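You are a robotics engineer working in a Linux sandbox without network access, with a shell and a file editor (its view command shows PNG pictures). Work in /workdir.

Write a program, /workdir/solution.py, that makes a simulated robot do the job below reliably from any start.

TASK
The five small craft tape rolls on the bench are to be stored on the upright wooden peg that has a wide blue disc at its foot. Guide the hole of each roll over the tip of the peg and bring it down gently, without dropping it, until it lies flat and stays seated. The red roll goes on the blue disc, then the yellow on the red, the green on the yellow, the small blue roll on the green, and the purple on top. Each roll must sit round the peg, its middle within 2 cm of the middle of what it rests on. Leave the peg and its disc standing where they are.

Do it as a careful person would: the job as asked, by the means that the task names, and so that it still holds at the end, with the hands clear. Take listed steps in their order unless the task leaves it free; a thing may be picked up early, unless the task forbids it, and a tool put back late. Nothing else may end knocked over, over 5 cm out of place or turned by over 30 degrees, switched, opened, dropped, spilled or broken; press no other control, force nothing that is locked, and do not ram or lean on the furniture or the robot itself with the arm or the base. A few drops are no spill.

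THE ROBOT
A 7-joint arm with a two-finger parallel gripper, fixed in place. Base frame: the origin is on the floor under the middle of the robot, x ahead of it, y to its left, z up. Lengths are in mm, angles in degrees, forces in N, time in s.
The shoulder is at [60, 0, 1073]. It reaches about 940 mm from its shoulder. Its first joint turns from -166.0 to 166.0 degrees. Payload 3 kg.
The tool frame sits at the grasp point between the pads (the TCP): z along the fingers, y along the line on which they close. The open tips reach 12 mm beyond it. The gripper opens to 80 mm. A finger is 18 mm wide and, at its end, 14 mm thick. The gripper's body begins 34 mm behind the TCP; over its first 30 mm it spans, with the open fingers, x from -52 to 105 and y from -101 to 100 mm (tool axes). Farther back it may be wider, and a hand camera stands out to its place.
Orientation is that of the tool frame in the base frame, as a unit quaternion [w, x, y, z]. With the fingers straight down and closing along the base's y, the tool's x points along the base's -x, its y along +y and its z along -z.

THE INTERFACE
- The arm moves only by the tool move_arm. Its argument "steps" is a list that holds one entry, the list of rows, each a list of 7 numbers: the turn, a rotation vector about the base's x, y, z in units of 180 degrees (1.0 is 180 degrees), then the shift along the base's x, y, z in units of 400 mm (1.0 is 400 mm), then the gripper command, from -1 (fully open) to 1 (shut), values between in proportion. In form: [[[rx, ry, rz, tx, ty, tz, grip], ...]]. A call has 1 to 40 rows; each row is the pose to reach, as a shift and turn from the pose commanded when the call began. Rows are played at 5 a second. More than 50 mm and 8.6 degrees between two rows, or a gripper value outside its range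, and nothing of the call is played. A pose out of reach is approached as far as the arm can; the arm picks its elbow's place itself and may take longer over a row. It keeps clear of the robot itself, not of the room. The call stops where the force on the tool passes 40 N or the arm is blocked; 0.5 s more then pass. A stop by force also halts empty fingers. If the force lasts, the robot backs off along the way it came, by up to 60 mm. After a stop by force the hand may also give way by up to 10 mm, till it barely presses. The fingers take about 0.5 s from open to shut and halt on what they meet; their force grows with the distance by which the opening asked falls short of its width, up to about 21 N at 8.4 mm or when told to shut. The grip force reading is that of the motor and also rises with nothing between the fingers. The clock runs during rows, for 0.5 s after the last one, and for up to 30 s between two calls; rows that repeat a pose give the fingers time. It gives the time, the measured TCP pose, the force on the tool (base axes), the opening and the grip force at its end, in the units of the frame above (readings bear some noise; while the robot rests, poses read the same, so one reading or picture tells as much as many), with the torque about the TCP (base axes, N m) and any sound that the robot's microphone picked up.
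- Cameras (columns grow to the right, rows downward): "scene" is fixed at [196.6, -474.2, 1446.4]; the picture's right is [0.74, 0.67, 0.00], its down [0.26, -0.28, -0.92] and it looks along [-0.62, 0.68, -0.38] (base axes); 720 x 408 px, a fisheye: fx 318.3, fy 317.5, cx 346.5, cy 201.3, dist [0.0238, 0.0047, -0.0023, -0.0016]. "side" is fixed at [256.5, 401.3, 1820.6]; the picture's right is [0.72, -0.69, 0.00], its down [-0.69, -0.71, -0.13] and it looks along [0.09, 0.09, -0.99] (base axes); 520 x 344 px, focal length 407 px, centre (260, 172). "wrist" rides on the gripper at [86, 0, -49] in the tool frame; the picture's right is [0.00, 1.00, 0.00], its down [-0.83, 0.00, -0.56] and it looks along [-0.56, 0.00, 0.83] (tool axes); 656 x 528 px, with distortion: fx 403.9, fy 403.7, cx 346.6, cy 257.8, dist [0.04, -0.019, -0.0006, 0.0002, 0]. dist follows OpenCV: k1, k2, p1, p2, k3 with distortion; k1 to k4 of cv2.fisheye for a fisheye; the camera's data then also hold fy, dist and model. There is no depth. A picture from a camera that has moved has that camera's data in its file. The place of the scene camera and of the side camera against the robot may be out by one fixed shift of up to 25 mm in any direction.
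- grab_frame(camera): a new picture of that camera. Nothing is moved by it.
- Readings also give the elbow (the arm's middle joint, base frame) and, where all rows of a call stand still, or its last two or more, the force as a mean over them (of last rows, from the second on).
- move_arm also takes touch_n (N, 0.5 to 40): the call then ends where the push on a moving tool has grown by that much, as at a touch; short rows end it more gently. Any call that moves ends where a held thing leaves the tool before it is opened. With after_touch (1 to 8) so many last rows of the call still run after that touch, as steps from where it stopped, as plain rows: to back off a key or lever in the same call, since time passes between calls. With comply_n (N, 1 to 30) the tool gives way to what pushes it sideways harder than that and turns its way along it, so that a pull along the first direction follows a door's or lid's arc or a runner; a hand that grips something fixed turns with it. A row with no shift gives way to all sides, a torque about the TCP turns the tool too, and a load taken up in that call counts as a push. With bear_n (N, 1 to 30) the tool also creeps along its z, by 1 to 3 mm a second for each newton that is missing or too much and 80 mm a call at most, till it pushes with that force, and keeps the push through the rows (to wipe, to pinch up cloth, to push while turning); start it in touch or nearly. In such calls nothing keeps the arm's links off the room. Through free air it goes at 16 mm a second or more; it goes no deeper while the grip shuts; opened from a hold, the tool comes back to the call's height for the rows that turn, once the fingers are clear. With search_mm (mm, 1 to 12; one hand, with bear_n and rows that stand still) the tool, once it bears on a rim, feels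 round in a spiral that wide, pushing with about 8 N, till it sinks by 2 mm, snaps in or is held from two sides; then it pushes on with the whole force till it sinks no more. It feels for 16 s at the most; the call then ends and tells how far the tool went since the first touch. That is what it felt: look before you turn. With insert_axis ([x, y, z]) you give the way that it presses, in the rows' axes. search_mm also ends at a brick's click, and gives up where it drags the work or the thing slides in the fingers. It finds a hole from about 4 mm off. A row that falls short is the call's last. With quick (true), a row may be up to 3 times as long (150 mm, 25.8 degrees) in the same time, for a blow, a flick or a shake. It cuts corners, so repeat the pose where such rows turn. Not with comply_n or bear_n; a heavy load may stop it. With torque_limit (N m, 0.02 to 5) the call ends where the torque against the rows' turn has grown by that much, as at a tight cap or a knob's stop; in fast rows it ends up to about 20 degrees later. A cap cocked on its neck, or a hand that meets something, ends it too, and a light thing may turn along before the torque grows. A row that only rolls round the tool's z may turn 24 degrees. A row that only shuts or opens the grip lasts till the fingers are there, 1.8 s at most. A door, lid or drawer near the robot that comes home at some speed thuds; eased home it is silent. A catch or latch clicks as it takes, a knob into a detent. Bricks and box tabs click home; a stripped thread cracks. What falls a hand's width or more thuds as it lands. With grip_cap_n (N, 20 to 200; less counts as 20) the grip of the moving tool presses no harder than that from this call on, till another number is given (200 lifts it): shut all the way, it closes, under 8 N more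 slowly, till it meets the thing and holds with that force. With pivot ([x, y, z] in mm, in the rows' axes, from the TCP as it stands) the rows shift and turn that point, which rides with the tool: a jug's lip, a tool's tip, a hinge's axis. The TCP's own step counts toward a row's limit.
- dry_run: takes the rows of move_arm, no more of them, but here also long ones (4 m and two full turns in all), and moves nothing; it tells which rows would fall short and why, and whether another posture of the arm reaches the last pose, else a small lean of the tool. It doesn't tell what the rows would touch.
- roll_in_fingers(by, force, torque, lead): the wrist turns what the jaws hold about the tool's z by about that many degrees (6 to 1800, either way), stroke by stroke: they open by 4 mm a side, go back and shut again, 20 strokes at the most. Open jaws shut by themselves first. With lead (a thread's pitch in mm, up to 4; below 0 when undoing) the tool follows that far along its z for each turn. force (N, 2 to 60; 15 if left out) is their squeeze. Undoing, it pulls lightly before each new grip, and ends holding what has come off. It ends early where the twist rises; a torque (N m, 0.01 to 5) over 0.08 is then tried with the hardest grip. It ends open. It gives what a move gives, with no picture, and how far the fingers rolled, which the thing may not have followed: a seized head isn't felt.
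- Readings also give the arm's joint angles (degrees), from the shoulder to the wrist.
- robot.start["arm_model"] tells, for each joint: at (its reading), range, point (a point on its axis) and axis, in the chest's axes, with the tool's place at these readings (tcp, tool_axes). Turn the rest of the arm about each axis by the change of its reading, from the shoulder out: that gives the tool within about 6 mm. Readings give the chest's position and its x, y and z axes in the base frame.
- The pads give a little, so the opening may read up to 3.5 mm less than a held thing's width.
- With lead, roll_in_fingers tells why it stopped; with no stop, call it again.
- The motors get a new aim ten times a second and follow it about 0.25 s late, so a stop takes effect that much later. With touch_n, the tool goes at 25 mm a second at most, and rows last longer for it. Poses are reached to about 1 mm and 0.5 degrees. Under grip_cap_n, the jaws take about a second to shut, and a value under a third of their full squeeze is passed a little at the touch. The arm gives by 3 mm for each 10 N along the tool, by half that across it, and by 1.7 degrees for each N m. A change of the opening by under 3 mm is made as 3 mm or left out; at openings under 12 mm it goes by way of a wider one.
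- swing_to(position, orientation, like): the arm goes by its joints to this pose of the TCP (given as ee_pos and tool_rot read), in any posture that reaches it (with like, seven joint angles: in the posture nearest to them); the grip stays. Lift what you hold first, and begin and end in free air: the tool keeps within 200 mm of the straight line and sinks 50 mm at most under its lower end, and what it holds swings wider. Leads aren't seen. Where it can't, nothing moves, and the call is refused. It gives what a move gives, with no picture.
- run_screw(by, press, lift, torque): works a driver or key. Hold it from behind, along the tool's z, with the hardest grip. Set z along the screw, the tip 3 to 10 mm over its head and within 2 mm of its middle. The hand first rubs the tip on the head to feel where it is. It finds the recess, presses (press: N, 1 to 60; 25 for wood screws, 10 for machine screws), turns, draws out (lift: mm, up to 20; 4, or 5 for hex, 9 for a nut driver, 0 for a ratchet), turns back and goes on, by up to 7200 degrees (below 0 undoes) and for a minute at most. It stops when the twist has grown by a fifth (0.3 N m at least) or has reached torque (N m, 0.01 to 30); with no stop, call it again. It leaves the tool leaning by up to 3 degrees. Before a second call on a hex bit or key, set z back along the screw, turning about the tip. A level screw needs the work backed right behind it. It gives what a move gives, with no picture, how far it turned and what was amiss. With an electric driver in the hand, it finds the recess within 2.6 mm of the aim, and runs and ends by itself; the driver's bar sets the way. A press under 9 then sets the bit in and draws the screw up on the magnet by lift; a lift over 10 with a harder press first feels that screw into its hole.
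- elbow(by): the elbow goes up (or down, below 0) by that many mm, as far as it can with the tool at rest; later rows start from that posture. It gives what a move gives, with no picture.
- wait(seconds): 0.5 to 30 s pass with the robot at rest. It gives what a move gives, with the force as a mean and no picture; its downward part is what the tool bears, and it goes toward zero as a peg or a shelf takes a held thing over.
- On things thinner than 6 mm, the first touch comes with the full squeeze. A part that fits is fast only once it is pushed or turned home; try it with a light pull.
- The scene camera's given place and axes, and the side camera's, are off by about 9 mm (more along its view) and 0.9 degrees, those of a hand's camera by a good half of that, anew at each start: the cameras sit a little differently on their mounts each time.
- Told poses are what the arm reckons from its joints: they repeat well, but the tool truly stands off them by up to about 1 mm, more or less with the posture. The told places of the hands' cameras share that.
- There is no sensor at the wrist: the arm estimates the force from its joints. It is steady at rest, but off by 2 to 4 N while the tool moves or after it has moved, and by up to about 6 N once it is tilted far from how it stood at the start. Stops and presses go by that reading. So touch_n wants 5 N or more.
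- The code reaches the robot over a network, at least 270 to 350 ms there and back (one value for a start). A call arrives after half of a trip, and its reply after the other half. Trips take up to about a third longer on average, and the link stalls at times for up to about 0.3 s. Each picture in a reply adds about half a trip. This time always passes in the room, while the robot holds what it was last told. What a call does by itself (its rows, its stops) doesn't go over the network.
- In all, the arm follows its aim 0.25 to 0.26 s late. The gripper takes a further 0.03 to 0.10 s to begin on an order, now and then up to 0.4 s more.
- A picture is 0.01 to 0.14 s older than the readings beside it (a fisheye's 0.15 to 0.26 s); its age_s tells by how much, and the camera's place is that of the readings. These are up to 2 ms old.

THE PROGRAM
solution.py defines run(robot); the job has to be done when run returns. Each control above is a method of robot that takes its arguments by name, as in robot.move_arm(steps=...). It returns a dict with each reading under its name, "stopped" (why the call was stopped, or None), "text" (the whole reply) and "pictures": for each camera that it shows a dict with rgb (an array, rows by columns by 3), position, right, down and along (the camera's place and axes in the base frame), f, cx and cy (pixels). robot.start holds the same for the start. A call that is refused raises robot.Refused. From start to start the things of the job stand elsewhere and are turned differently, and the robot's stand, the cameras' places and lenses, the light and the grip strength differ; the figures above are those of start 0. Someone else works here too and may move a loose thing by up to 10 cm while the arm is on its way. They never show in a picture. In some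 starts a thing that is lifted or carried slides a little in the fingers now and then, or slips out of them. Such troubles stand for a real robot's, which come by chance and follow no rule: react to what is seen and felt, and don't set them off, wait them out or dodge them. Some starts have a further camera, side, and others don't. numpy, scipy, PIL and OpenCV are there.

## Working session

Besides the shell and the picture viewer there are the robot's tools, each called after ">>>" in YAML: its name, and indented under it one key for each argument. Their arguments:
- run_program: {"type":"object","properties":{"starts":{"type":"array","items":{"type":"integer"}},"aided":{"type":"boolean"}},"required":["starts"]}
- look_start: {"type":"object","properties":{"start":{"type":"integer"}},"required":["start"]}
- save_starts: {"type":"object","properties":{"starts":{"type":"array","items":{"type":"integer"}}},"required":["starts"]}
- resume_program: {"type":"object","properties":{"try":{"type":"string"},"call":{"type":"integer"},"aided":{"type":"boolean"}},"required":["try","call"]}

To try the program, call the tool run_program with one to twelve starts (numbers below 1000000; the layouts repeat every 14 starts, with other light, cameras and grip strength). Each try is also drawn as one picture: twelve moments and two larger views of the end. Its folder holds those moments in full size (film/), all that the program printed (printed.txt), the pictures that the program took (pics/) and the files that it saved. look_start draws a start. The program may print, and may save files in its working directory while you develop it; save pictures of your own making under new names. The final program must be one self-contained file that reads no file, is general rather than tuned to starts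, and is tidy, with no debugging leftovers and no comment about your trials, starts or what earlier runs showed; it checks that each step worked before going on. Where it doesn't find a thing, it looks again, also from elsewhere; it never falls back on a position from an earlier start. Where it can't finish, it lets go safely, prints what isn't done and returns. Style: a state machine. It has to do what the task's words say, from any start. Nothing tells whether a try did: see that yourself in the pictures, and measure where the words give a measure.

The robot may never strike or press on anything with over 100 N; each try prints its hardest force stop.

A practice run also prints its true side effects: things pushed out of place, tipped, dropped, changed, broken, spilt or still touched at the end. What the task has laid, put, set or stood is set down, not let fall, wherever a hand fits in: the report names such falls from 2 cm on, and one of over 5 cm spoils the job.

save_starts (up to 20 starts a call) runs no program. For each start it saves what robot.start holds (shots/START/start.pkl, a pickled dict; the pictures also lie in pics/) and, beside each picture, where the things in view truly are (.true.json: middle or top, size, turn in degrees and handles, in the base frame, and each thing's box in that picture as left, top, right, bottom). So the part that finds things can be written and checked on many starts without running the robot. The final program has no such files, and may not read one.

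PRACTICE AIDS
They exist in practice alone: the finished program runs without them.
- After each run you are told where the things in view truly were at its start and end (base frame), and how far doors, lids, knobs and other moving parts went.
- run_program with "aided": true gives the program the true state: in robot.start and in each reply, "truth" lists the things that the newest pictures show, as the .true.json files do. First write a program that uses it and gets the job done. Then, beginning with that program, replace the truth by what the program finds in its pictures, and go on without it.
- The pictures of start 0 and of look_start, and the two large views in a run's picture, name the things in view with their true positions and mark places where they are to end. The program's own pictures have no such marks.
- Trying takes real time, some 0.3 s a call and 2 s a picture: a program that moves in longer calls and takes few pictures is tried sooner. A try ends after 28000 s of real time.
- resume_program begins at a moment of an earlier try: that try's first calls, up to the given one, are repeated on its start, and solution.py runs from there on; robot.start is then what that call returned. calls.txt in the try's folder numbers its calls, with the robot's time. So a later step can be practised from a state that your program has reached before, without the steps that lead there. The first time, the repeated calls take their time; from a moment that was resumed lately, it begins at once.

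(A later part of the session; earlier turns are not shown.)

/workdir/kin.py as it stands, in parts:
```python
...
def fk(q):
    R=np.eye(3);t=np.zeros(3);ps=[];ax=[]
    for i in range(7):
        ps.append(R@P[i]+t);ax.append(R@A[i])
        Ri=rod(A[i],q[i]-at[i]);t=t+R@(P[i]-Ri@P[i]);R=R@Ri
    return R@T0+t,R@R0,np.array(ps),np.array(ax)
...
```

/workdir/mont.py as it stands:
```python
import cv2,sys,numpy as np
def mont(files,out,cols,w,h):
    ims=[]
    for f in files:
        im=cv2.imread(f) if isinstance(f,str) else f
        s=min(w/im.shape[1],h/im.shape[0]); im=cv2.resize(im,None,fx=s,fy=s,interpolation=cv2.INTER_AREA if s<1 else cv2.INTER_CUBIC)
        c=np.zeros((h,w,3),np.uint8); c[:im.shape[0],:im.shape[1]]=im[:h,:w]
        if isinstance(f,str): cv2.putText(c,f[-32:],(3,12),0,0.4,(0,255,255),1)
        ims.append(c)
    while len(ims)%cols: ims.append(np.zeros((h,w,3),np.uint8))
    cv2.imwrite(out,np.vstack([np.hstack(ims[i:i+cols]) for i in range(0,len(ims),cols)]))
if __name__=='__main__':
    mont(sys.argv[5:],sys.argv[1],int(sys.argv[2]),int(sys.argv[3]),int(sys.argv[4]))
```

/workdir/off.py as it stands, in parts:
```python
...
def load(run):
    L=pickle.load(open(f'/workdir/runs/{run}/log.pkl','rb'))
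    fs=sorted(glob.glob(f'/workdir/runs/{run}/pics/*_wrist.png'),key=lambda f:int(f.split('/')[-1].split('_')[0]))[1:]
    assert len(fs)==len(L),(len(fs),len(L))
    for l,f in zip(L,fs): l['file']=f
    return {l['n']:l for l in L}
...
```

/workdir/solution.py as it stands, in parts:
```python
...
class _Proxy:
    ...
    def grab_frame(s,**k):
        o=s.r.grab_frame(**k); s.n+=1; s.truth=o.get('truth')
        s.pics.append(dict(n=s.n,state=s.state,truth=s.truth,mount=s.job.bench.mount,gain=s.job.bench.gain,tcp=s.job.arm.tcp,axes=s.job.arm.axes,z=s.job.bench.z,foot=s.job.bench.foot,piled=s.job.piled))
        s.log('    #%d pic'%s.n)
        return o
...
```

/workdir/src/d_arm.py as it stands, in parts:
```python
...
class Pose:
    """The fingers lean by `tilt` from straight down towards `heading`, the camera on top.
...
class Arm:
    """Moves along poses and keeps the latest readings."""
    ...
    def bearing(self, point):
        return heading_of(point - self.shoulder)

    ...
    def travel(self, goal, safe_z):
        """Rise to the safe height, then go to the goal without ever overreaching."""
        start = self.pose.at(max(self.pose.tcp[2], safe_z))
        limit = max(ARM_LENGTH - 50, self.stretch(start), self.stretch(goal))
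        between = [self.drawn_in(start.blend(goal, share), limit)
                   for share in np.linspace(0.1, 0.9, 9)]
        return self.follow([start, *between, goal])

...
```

View /workdir/runs/008_start14/film.png

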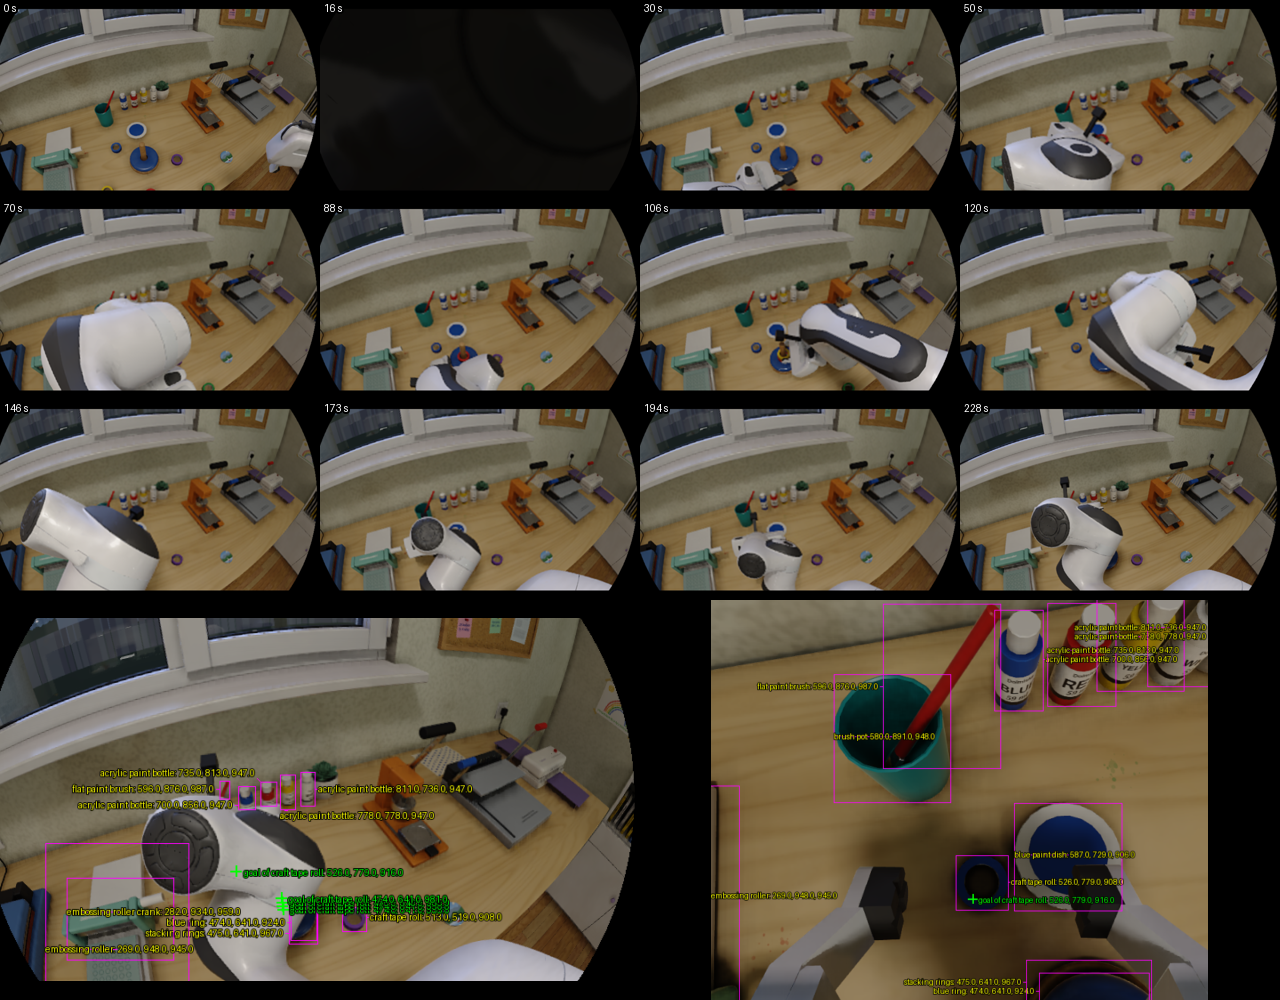

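```bash
cd /workdir && cat kin.py; grep -l leant runs/*/dbg.txt; grep -h leant runs/*/dbg.txt | cut -c1-200; ls runs/008_start14 runs/008_start14/film | head -60; python3 -c "
import pickle
s=pickle.load(open('shots/14/start.pkl','rb')); print(s['arm_model']); print(s['pictures'].keys()); print({k:v for k,v in s['pictures']['scene'].items() if k!='rgb'})"; sed -n 120,160p runs/008_start11/dbg.txt | cut -c1-200
```

```text
import numpy as np,pickle
from scipy.spatial.transform import Rotation as Rot
M=pickle.load(open('shots/10/start.pkl','rb'))['arm_model']
at=np.radians(M['at']);P=np.array(M['point'])+[0,0,1073];A=np.array(M['axis']);A/=np.linalg.norm(A,axis=1)[:,None]
rng=np.radians(M['range']);T0=np.array(M['tcp'])+[0,0,1073];R0=np.array(M['tool_axes']).T
def rod(a,t):
    K=np.array([[0,-a[2],a[1]],[a[2],0,-a[0]],[-a[1],a[0],0]]);return np.eye(3)+np.sin(t)*K+(1-np.cos(t))*K@K
def fk(q):
    R=np.eye(3);t=np.zeros(3);ps=[];ax=[]
    for i in range(7):
        ps.append(R@P[i]+t);ax.append(R@A[i])
        Ri=rod(A[i],q[i]-at[i]);t=t+R@(P[i]-Ri@P[i]);R=R@Ri
    return R@T0+t,R@R0,np.array(ps),np.array(ax)
def ori(yaw,tilt):
    y,t=np.radians([yaw,tilt]);h=np.array([np.cos(y),np.sin(y),0]);u=np.array([0,0,1.])
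    z=h*np.sin(t)-u*np.cos(t);x=h*np.cos(t)+u*np.sin(t)
    return np.c_[x,np.cross(z,x),z]
def ik(p,R,q,n=60):
    q=q.copy()
    for _ in range(n):
        t,Rq,ps,ax=fk(q)
        e=np.r_[(p-t)/300,Rot.from_matrix(R@Rq.T).as_rotvec()]
        if np.linalg.norm(e)<1e-3: break
        J=np.r_[np.cross(ax,t-ps).T/300,ax.T]
        dq=J.T@np.linalg.solve(J@J.T+1e-3*np.eye(6),e)
        q=np.clip(q+dq/max(1,np.abs(dq).max()/.3),rng[:,0],rng[:,1])
    return q,np.linalg.norm(e)
if __name__=='__main__':
  for z in (914,942,1060):
   for r in (490,600,700,770,870):
    print('z',z,'r',r)
    for yaw in range(-150,181,30):
        R=ori(yaw,52);p=np.array([60+r,0,z])
        q7=(180-yaw+209)%360-209
        q,e=ik(p,R,np.radians([0,20,0,110,0,50,q7]))
        if e<2e-3:
            t,_,ps,_=fk(q);print('   yaw',yaw,np.degrees(q).round(),'wrist z',(ps[4,2]-900).round(),'margin',np.degrees(np.minimum(q-rng[:,0],rng[:,1]-q).min()).round())
runs/008_start14/dbg.txt
    #83 t=191 [521.4, 775.5, 925.8] w 58.6 q [55, 67, 10, 49, -62, 28, -112] F [-0.7, 1.7, 2.9] the wrist leant on something, up to 21 N stopped in row 10: TOUCH
runs/008_start14:
calls.txt
dbg.txt
film
film.png
log.pkl
pics
printed.txt
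solution.py

runs/008_start14/film:
00_0s.png
01_16s.png
02_30s.png
03_50s.png
04_70s.png
05_88s.png
06_106s.png
07_120s.png
08_146s.png
09_173s.png
10_194s.png
11_228s.png
{'at': [35.49, -22.42, 1.83, 123.59, 0.72, 78.89, 37.06], 'range': [[-164.0, 164.0], [-99.0, 99.0], [-164.0, 164.0], [6.0, 174.0], [-164.0, 164.0], [-33.0, 179.0], [-209.0, 119.0]], 'point': [[60.0, 0.0, 0.0], [60.0, 0.0, 0.0], [-38.2, -70.0, 292.1], [22.4, -23.6, 323.6], [335.2, 213.8, 330.1], [335.2, 213.8, 330.1], [405.4, 266.7, 223.0]], 'axis': [[0.0, 0.0, 1.0], [-0.5805, 0.8142, 0.0], [-0.3106, -0.2214, 0.9244], [-0.6042, 0.7967, -0.0122], [0.7831, 0.5909, -0.1937], [-0.6023, 0.7982, 0.0001], [-0.0009, -0.0005, -1.0]], 'slides': [False, False, False, False, False, False, False], 'tcp': [405.3, 266.7, 123.0], 'tool_axes': [[-1.0, 0.0004, 0.0009], [0.0004, 1.0, -0.0005], [-0.0009, -0.0005, -1.0]]}
dict_keys(['scene', 'wrist', 'side'])
{'position': array([ 246.6,  510.3, 1436.2]), 'right': array([ 0.3604, -0.9328,  0.    ]), 'down': array([-0.6127, -0.2368, -0.754 ]), 'along': array([ 0.7033,  0.2718, -0.6568]), 'f': 318.3, 'cx': 346.5, 'cy': 201.3, 'fy': 317.5, 'dist': array([ 0.0238,  0.0047, -0.0023, -0.0016]), 'model': 'fisheye', 'age_s': 0.196}
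    #47 t=114 [467.9, 560.9, 967.6] w 43.5 q [59, 30, 5, 98, -62, 61, -64] F [1.9, -2.1, 0.0] 
    #48 t=116 [467.6, 561.1, 965.6] w 43.5 q [59, 30, 5, 98, -62, 61, -63] F [1.9, -2.2, -0.6] stopped in row 3: TOUCH
RELEASE 1 swing -70 hold [-3.  -0.2  9. ] 46 TRUE [472.0, 559.0, 957.0] tilt 0 tool [-3.3  0.8  9.3] 
    #49 t=118 [467.8, 561.1, 965.6] w 58.4 q [59, 30, 5, 98, -62, 61, -64] F [2.7, -1.4, -1.1] mean force: [2.69, -1.47, -1.07]
    #50 t=120 [467.5, 560.6, 1079.0] w 58.4 q [58, 22, 7, 94, -57, 68, -74] F [0.9, -2.2, -1.5] 
INSPECT 1 swing -70  TRUE [472.0, 559.0, 957.0] tilt 0 tool [-88.3  -0.   84.3] 
    #51 t=123 [330.9, 537.9, 1078.8] w 58.4 q [63, 3, 11, 125, -80, 56, -62] F [2.0, -2.9, -1.2] 
    #52 pic
       find_disc [473.4 560.  924.2] lean 0 score 0.90
NEXT_ROLL 1 swing -55  TRUE [472.0, 559.0, 957.0] tilt 0 tool [-39.8   0.  183.3] 
PLAN 2 swing -55  TRUE [450.0, 406.0, 907.0] tilt 0 tool [-105.   148.   167.8] mount [ 2.47 -4.04 -5.59  0.2   0.52  0.21] z 899.3 cpu 5
HOVER 2 swing -55  TRUE [450.0, 406.0, 907.0] tilt 0 tool [-105.   148.   167.8] 
    #53 t=127 [446.6, 411.3, 1078.8] w 58.4 q [56, 19, 5, 96, -40, 98, -48] F [1.7, -0.9, -0.1] 
    #54 pic
       find_disc None
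       find_roll green [449.8 406.3 906.1] lean 0 score 0.99
APPROACH 2 swing -110  TRUE [450.0, 406.0, 907.0] tilt 0 tool [-127.2   -0.7  115.7] 
    #55 t=133 [446.9, 411.7, 985.7] w 58.4 q [58, 24, 3, 101, -40, 89, -42] F [3.7, -1.4, -1.2] 
    #56 t=135 [447.1, 411.7, 974.4] w 58.4 q [57, 25, 3, 102, -40, 87, -41] F [4.0, -2.6, 3.4] stopped in row 5: TOUCH
BLOCKED 2 swing -111  TRUE [450.0, 406.0, 907.0] tilt 0 tool [-46.7   0.6  49. ] 
    #57 t=137 [446.7, 411.9, 975.0] w 58.4 q [57, 25, 3, 102, -40, 87, -41] F [3.2, -2.0, 3.3] mean force: [3.34, -1.95, 3.04]
    #58 t=139 [446.4, 411.1, 1079.8] w 58.4 q [57, 19, 4, 96, -40, 98, -49] F [3.3, -1.7, -0.1] 
PLAN 2 swing -110  TRUE [450.0, 406.0, 907.0] tilt 0 tool [-128.    -3.7  116.2] mount [ 2.59 -4.01 -5.76  0.2   0.5   0.23] z 899.4 cpu 6
HOVER 2 swing -110  TRUE [450.0, 406.0, 907.0] tilt 0 tool [-128.    -3.7  116.2] 
    #59 t=143 [445.0, 406.1, 1078.9] w 58.4 q [51, -7, 2, 134, -70, 40, -76] F [2.8, -1.5, -0.5] 
    #60 pic
       find_disc [473.1 561.2 923.5] lean 0 score 0.81
       find_roll purple [514.7 462.7 907.1] lean 0 score 0.99
       find_roll green [449.2 406.7 906.8] lean 0 score 0.95
APPROACH 2 swing -45  TRUE [450.0, 406.0, 907.0] tilt 0 tool [-1.288e+02  1.000e-01  1.140e+02] 
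    #61 t=149 [445.0, 406.6, 985.9] w 58.4 q [49, 3, 3, 135, -84, 37, -60] F [1.4, -1.3, 0.8] 
    #62 t=152 [444.9, 406.7, 951.7] w 58.4 q [49, 7, 3, 135, -89, 37, -53] F [2.3, -0.2, -0.6] 
    #63 pic
       find_disc None
       find_roll purple [514.4 462.8 907.2] lean 0 score 0.99
       find_roll green [449.2 407.  907.8] lean 0 score 0.98
TAKE 2 swing -45  TRUE [450.0, 406.0, 907.0] tilt 0 tool [-31.1   0.8  32.5] 
    #64 t=154 [444.4, 407.6, 951.8] w 58.4 q [49, 7, 3, 135, -89, 37, -54] F [2.9, 0.0, -0.9] 
    #65 t=158 [444.5, 407.1, 914.7] w 58.4 q [49, 12, 3, 134, -94, 37, -47] F [1.3, -1.9, 1.0] stopped in row 11: TOUCH
    #66 t=159 [443.6, 406.7, 916.3] w 58.4 q [49, 12, 3, 134, -94, 37, -47] F [1.9, -1.0, -0.3] 
    #67 t=161 [443.6, 406.7, 916.2] w 43.5 q [49, 12, 3, 134, -94, 37, -47] F [1.8, -1.0, -0.2] mean force: [1.81, -1.02, -0.21]
```

```bash
cd /workdir && grep -n -A22 "^CARRY 1" runs/008_start12/dbg.txt | cut -c1-200 | head -50; cat off.py; cat rep.py; cat lay.py
```

```text
112:CARRY 1 swing -145 hold [-3.8 -0.   9.3] 50 TRUE [280.0, 476.0, 908.0] tilt 0 tool [-2.2  1.   9.9] 
113-    #44 t=106 [280.0, 482.9, 1079.6] w 42.8 q [30, 45, 67, 79, -46, 132, -6] F [-1.8, 0.5, -0.6] 
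114-    #45 t=109 [460.2, 544.7, 1079.0] w 42.8 q [6, 48, 80, 90, -73, 92, -70] F [-0.9, 0.1, -0.1] 
115-SIGHT 1 swing -74 hold [-3.8 -0.   9.3] 50 TRUE [461.0, 544.0, 1068.0] tilt 24 tool [-4.1  0.4 10.3] 
116-    #46 pic
117-       find_held yellow [ 461.3  545.  1068.8] lean 25 score 0.46
118-       find_disc [509.9 524.8 925.1] lean 0 score 0.96
119-       find_tip [ 509.2  525.1 1028.7]
120-ALIGN 1 swing -74 hold [-3.7 -0.7  9.5] 52 TRUE [461.0, 543.0, 1068.0] tilt 24 tool [-3.8  1.3 10.4] 
121-    #47 t=113 [504.7, 526.7, 1059.8] w 42.8 q [10, 45, 70, 95, -90, 93, -64] F [-1.8, -0.8, 0.5] 
122-    #48 pic
123-       find_held yellow [ 509.7  525.8 1050.7] lean 2 score 0.86
124-THREAD 1 swing -70 hold [-3.7 -0.7  9.5] 52 TRUE [510.0, 524.0, 1051.0] tilt 1 tool [-3.   0.6 10.2] 
125-    #49 t=119 [503.9, 526.7, 966.4] w 42.8 q [13, 50, 64, 97, -95, 90, -57] F [-1.9, -1.0, 3.8] 
126-    #50 t=120 [503.7, 526.8, 966.5] w 42.8 q [12, 51, 65, 97, -95, 90, -57] F [-2.7, -0.7, 1.4] stopped in row 2: TOUCH
127-RELEASE 1 swing -71 hold [-3.7 -0.7  9.5] 52 TRUE [509.0, 524.0, 957.0] tilt 0 tool [-3.4  0.7 10.7] 
128-    #51 t=122 [504.2, 525.8, 966.6] w 58.0 q [12, 51, 65, 98, -95, 90, -57] F [-3.4, -0.7, 0.4] mean force: [-3.41, -0.74, 0.49]
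129-    #52 t=124 [504.5, 526.1, 1079.6] w 58.0 q [10, 43, 70, 94, -88, 93, -66] F [-2.2, -0.2, 0.0] 
130-INSPECT 1 swing -71  TRUE [509.0, 524.0, 957.0] tilt 0 tool [-90.6   0.2  82.7] 
131-    #53 t=127 [367.8, 513.0, 1078.4] w 58.0 q [-10, 27, 89, 125, -96, 78, -61] F [-2.9, -0.6, 1.2] 
132-    #54 pic
133-       find_disc [509.3 525.1 925.7] lean 0 score 0.92
134-NEXT_ROLL 1 swing -55  TRUE [509.0, 524.0, 957.0] tilt 0 tool [-40.9  -0.4 182. ] 
import pickle,json,glob,sys
exec(''.join(open('/workdir/src/'+f).read() for f in ('a_head.py','b_vision.py','c_map.py','d_arm.py','e_job.py')))
from mont import mont
def load(run):
    L=pickle.load(open(f'/workdir/runs/{run}/log.pkl','rb'))
    fs=sorted(glob.glob(f'/workdir/runs/{run}/pics/*_wrist.png'),key=lambda f:int(f.split('/')[-1].split('_')[0]))[1:]
    assert len(fs)==len(L),(len(fs),len(L))
    for l,f in zip(L,fs): l['file']=f
    return {l['n']:l for l in L}
def view(l):
    p=json.load(open(l['file'][:-3]+'json'));p['rgb']=cv2.imread(l['file'])[:,:,::-1]
    return View(p,l['mount'],l['gain'] if l['gain'] is not None else np.ones(3))
def show(run,ns,out='v/a.png',cols=4,w=440):
    L=load(run);ims=[]
    for n in ns:
        im=cv2.imread(L[n]['file']);cv2.putText(im,'%d %s'%(n,L[n]['state']),(5,25),0,0.9,(0,255,255),2);ims.append(im)
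    mont(ims,out,min(cols,len(ims)),w,int(w*528/656))
def rep(f,*pairs):
    p='/workdir/src/'+f;s=open(p).read()
    for a,b in zip(pairs[::2],pairs[1::2]):
        assert s.count(a)==1,(s.count(a),a)
        s=s.replace(a,b)
    open(p,'w').write(s)
import pickle,json,glob,sys,numpy as np
for s in map(int,sys.argv[1:]):
    d=pickle.load(open(f'shots/{s}/start.pkl','rb'))
    th={}
    for f in glob.glob(f'shots/{s}/pics/*.true.json'):
        for t in json.load(open(f))['things']:
            th.setdefault((t['name'],tuple(t['centre'])),[t,[]])[1].append(f.split('_')[-1][:2])
    print('==',s,d['ee_pos'],d['tool_rot'],d['joint angles'],d['chest position'],list(d['pictures']))
    w=d['pictures']['wrist'];print('  wrist',w['position']-d['ee_pos'],w['along'],w['f'],w['cx'],w['cy'],w['rgb'].shape,w.get('dist'),w.get('model'))
    for k,(t,c) in sorted(th.items()):
        print('   ',k,t.get('size',t),t.get('yaw'),t.get('tilt'),t.get('foot_top_z'),c, 'r=%.0f'%np.hypot(t['centre'][0]-60,t['centre'][1]))
```

```bash
cd /workdir && cat src/a_head.py src/b_vision.py src/c_map.py src/d_arm.py > solution.py && cat >> solution.py <<'EOF'
import pickle
def run(robot):
    arm=Arm(robot); out=[]; last={}
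    f=robot.move_arm
    class R:
        def move_arm(s,**k):
            o=f(**k); last['o']=o; return o
    arm.robot=R()
    for tilt,sw,p in ((0,-180,(500,560,1080)),(0,-270,(500,560,1080)),(50,-270,(600,600,1080)),(50,-320,(600,600,1080)),(0,-90,(500,560,1080)),(0,0,(500,560,1080)),(50,-30,(600,600,1080)),(50,-90,(600,560,1080)),(85,-90,(600,400,1120))):
        p=np.array(p,float)
        arm.travel(Pose(p,arm.bearing(p)+sw,tilt),1100)
        o=last['o']
        d=dict(q=o['joint angles'],tcp=o['ee_pos'],rot=o['tool_rot'],elbow=o['elbow'])
        for c in ('scene','side'):
            d[c]=robot.grab_frame(camera=c)['pictures'][c]
        out.append(d)
    pickle.dump(out,open('wr.pkl','wb'))
EOF
```

```text
(no output)
```

>>> run_program:
  starts: [14]
  aided: true

```text
start 14: the program ran to its end; ended at 44 s after 28 calls; force stops 0; side effects: none; picture: runs/009_start14/film.png
truly, at the start (base frame, mm): craft tape roll middle [350.0, 562.0, 908.0], turned 145.0 degrees; blue ring middle [467.0, 636.0, 924.0], turned -135.0 degrees; craft tape roll middle [294.0, 703.0, 908.0], turned -53.0 degrees; craft tape roll middle [432.0, 376.0, 908.0], turned 150.0 degrees; craft tape roll middle [471.0, 767.0, 908.0], turned -139.0 degrees; craft tape roll middle [513.0, 519.0, 908.0], turned -107.0 degrees; badge blank middle [587.0, 318.0, 902.0], turned -45.0 degrees
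truly, at the end (base frame, mm): craft tape roll middle [350.0, 562.0, 908.0], turned 145.0 degrees; blue ring middle [467.0, 636.0, 924.0], turned -135.0 degrees; craft tape roll middle [294.0, 703.0, 908.0], turned -53.0 degrees; craft tape roll middle [432.0, 376.0, 908.0], turned 150.0 degrees; craft tape roll middle [471.0, 767.0, 908.0], turned -139.0 degrees; craft tape roll middle [513.0, 519.0, 908.0], turned -107.0 degrees; stacking rings middle [467.0, 636.0, 967.0], turned -135.0 degrees; blue paint dish middle [587.0, 728.0, 906.0], turned -135.0 degrees; badge press lever middle [821.0, 457.0, 1144.0], turned to -0.0 degrees (shut 0.0, open 60.0); badge press ram middle [820.0, 481.0, 965.0], slid to -0.0 (shut 0.0, open 25.0); badge press die middle [761.0, 422.0, 922.0], slid to 0.0 (shut 0.0, open 80.0); badge press middle [802.0, 463.0, 975.0], turned -45.0 degrees; badge blank middle [587.0, 318.0, 902.0], turned -45.0 degrees; acrylic paint bottle middle [811.0, 736.0, 947.0], turned -17.0 degrees; acrylic paint bottle middle [778.0, 778.0, 947.0], turned -27.0 degrees; acrylic paint bottle middle [735.0, 813.0, 947.0], turned -36.0 degrees
truly, parts that move: badge press die slides from 0 (shut) to 80 (open) mm: 0 at the start, 0 to 0 on the way, 0 at the end; badge press lever turns from 0 (shut) to 60 (open) degrees: -0 at the start, -0 to -0 on the way, -0 at the end; badge press ram slides from 0 (shut) to 25 (open) mm: -0 at the start, -0 to -0 on the way, -0 at the end
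```

```bash
cd /workdir && cat > wr.py <<'EOF'
import pickle,numpy as np,cv2,sys
from kin import *
from mont import mont
D=pickle.load(open('runs/009_start14/wr.pkl','rb'))
def proj(p,X):
    L=(X-p['position'])@np.array([p['right'],p['down'],p['along']]).T
    K=np.array([[p['f'],0,p['cx']],[0,p.get('fy',p['f']),p['cy']],[0,0,1.]])
    if p.get('model')=='fisheye': return cv2.fisheye.projectPoints(L[None],np.zeros(3),np.zeros(3),K,np.array(p['dist']))[0][0]
    return (L/L[:,2:])[:,:2]*K.diagonal()[:2]+K[:2,2]
def ring(c,a,r):
    u=np.cross(a,[.36,.48,.8]);u/=np.linalg.norm(u);v=np.cross(a,u);t=np.linspace(0,2*np.pi,40)[:,None]
    return c+r*(np.cos(t)*u+np.sin(t)*v)
ims=[]
cam=sys.argv[1]
for d in D:
    t,R,ps,ax=fk(np.radians(d['q']));p=d[cam];S=2 if cam=='scene' else 3
    im=cv2.resize(p['rgb'][:,:,::-1],None,fx=S,fy=S,interpolation=cv2.INTER_CUBIC)
    def cyl(c,a,r,l0,l1,col):
        px=proj(p,np.r_[ring(c+l0*a,a,r),ring(c+l1*a,a,r)])*S
        cv2.polylines(im,[cv2.convexHull(px.astype(np.int32))],True,col,1)
    def line(a,b,col): cv2.polylines(im,[(proj(p,np.linspace(a,b,9))*S).astype(np.int32)],False,col,1)
    cyl(t,R[:,2],44,-289,-100,(0,255,0))
    cyl(ps[5],ax[5],50,-56,56,(0,0,255)); cyl(ps[5],ax[5],45,56,130,(255,0,255))
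    line(t-125*R[:,2],t-125*R[:,2]+90*R[:,1],(255,255,0)); line(t,t-289*R[:,2],(0,255,255));line(ps[5],ps[5]-260*ax[4],(0,255,255))
    c=proj(p,(t-170*R[:,2])[None])[0]*S
    M=np.float32([[1,0,300-c[0]],[0,1,260-c[1]]]);ims.append(cv2.warpAffine(im,M,(600,520)))
mont(ims,'v/a.png',3,600,520)
EOF
python3 wr.py scene; cp v/a.png v/b.png; python3 wr.py side
```

```text
(no output)
```

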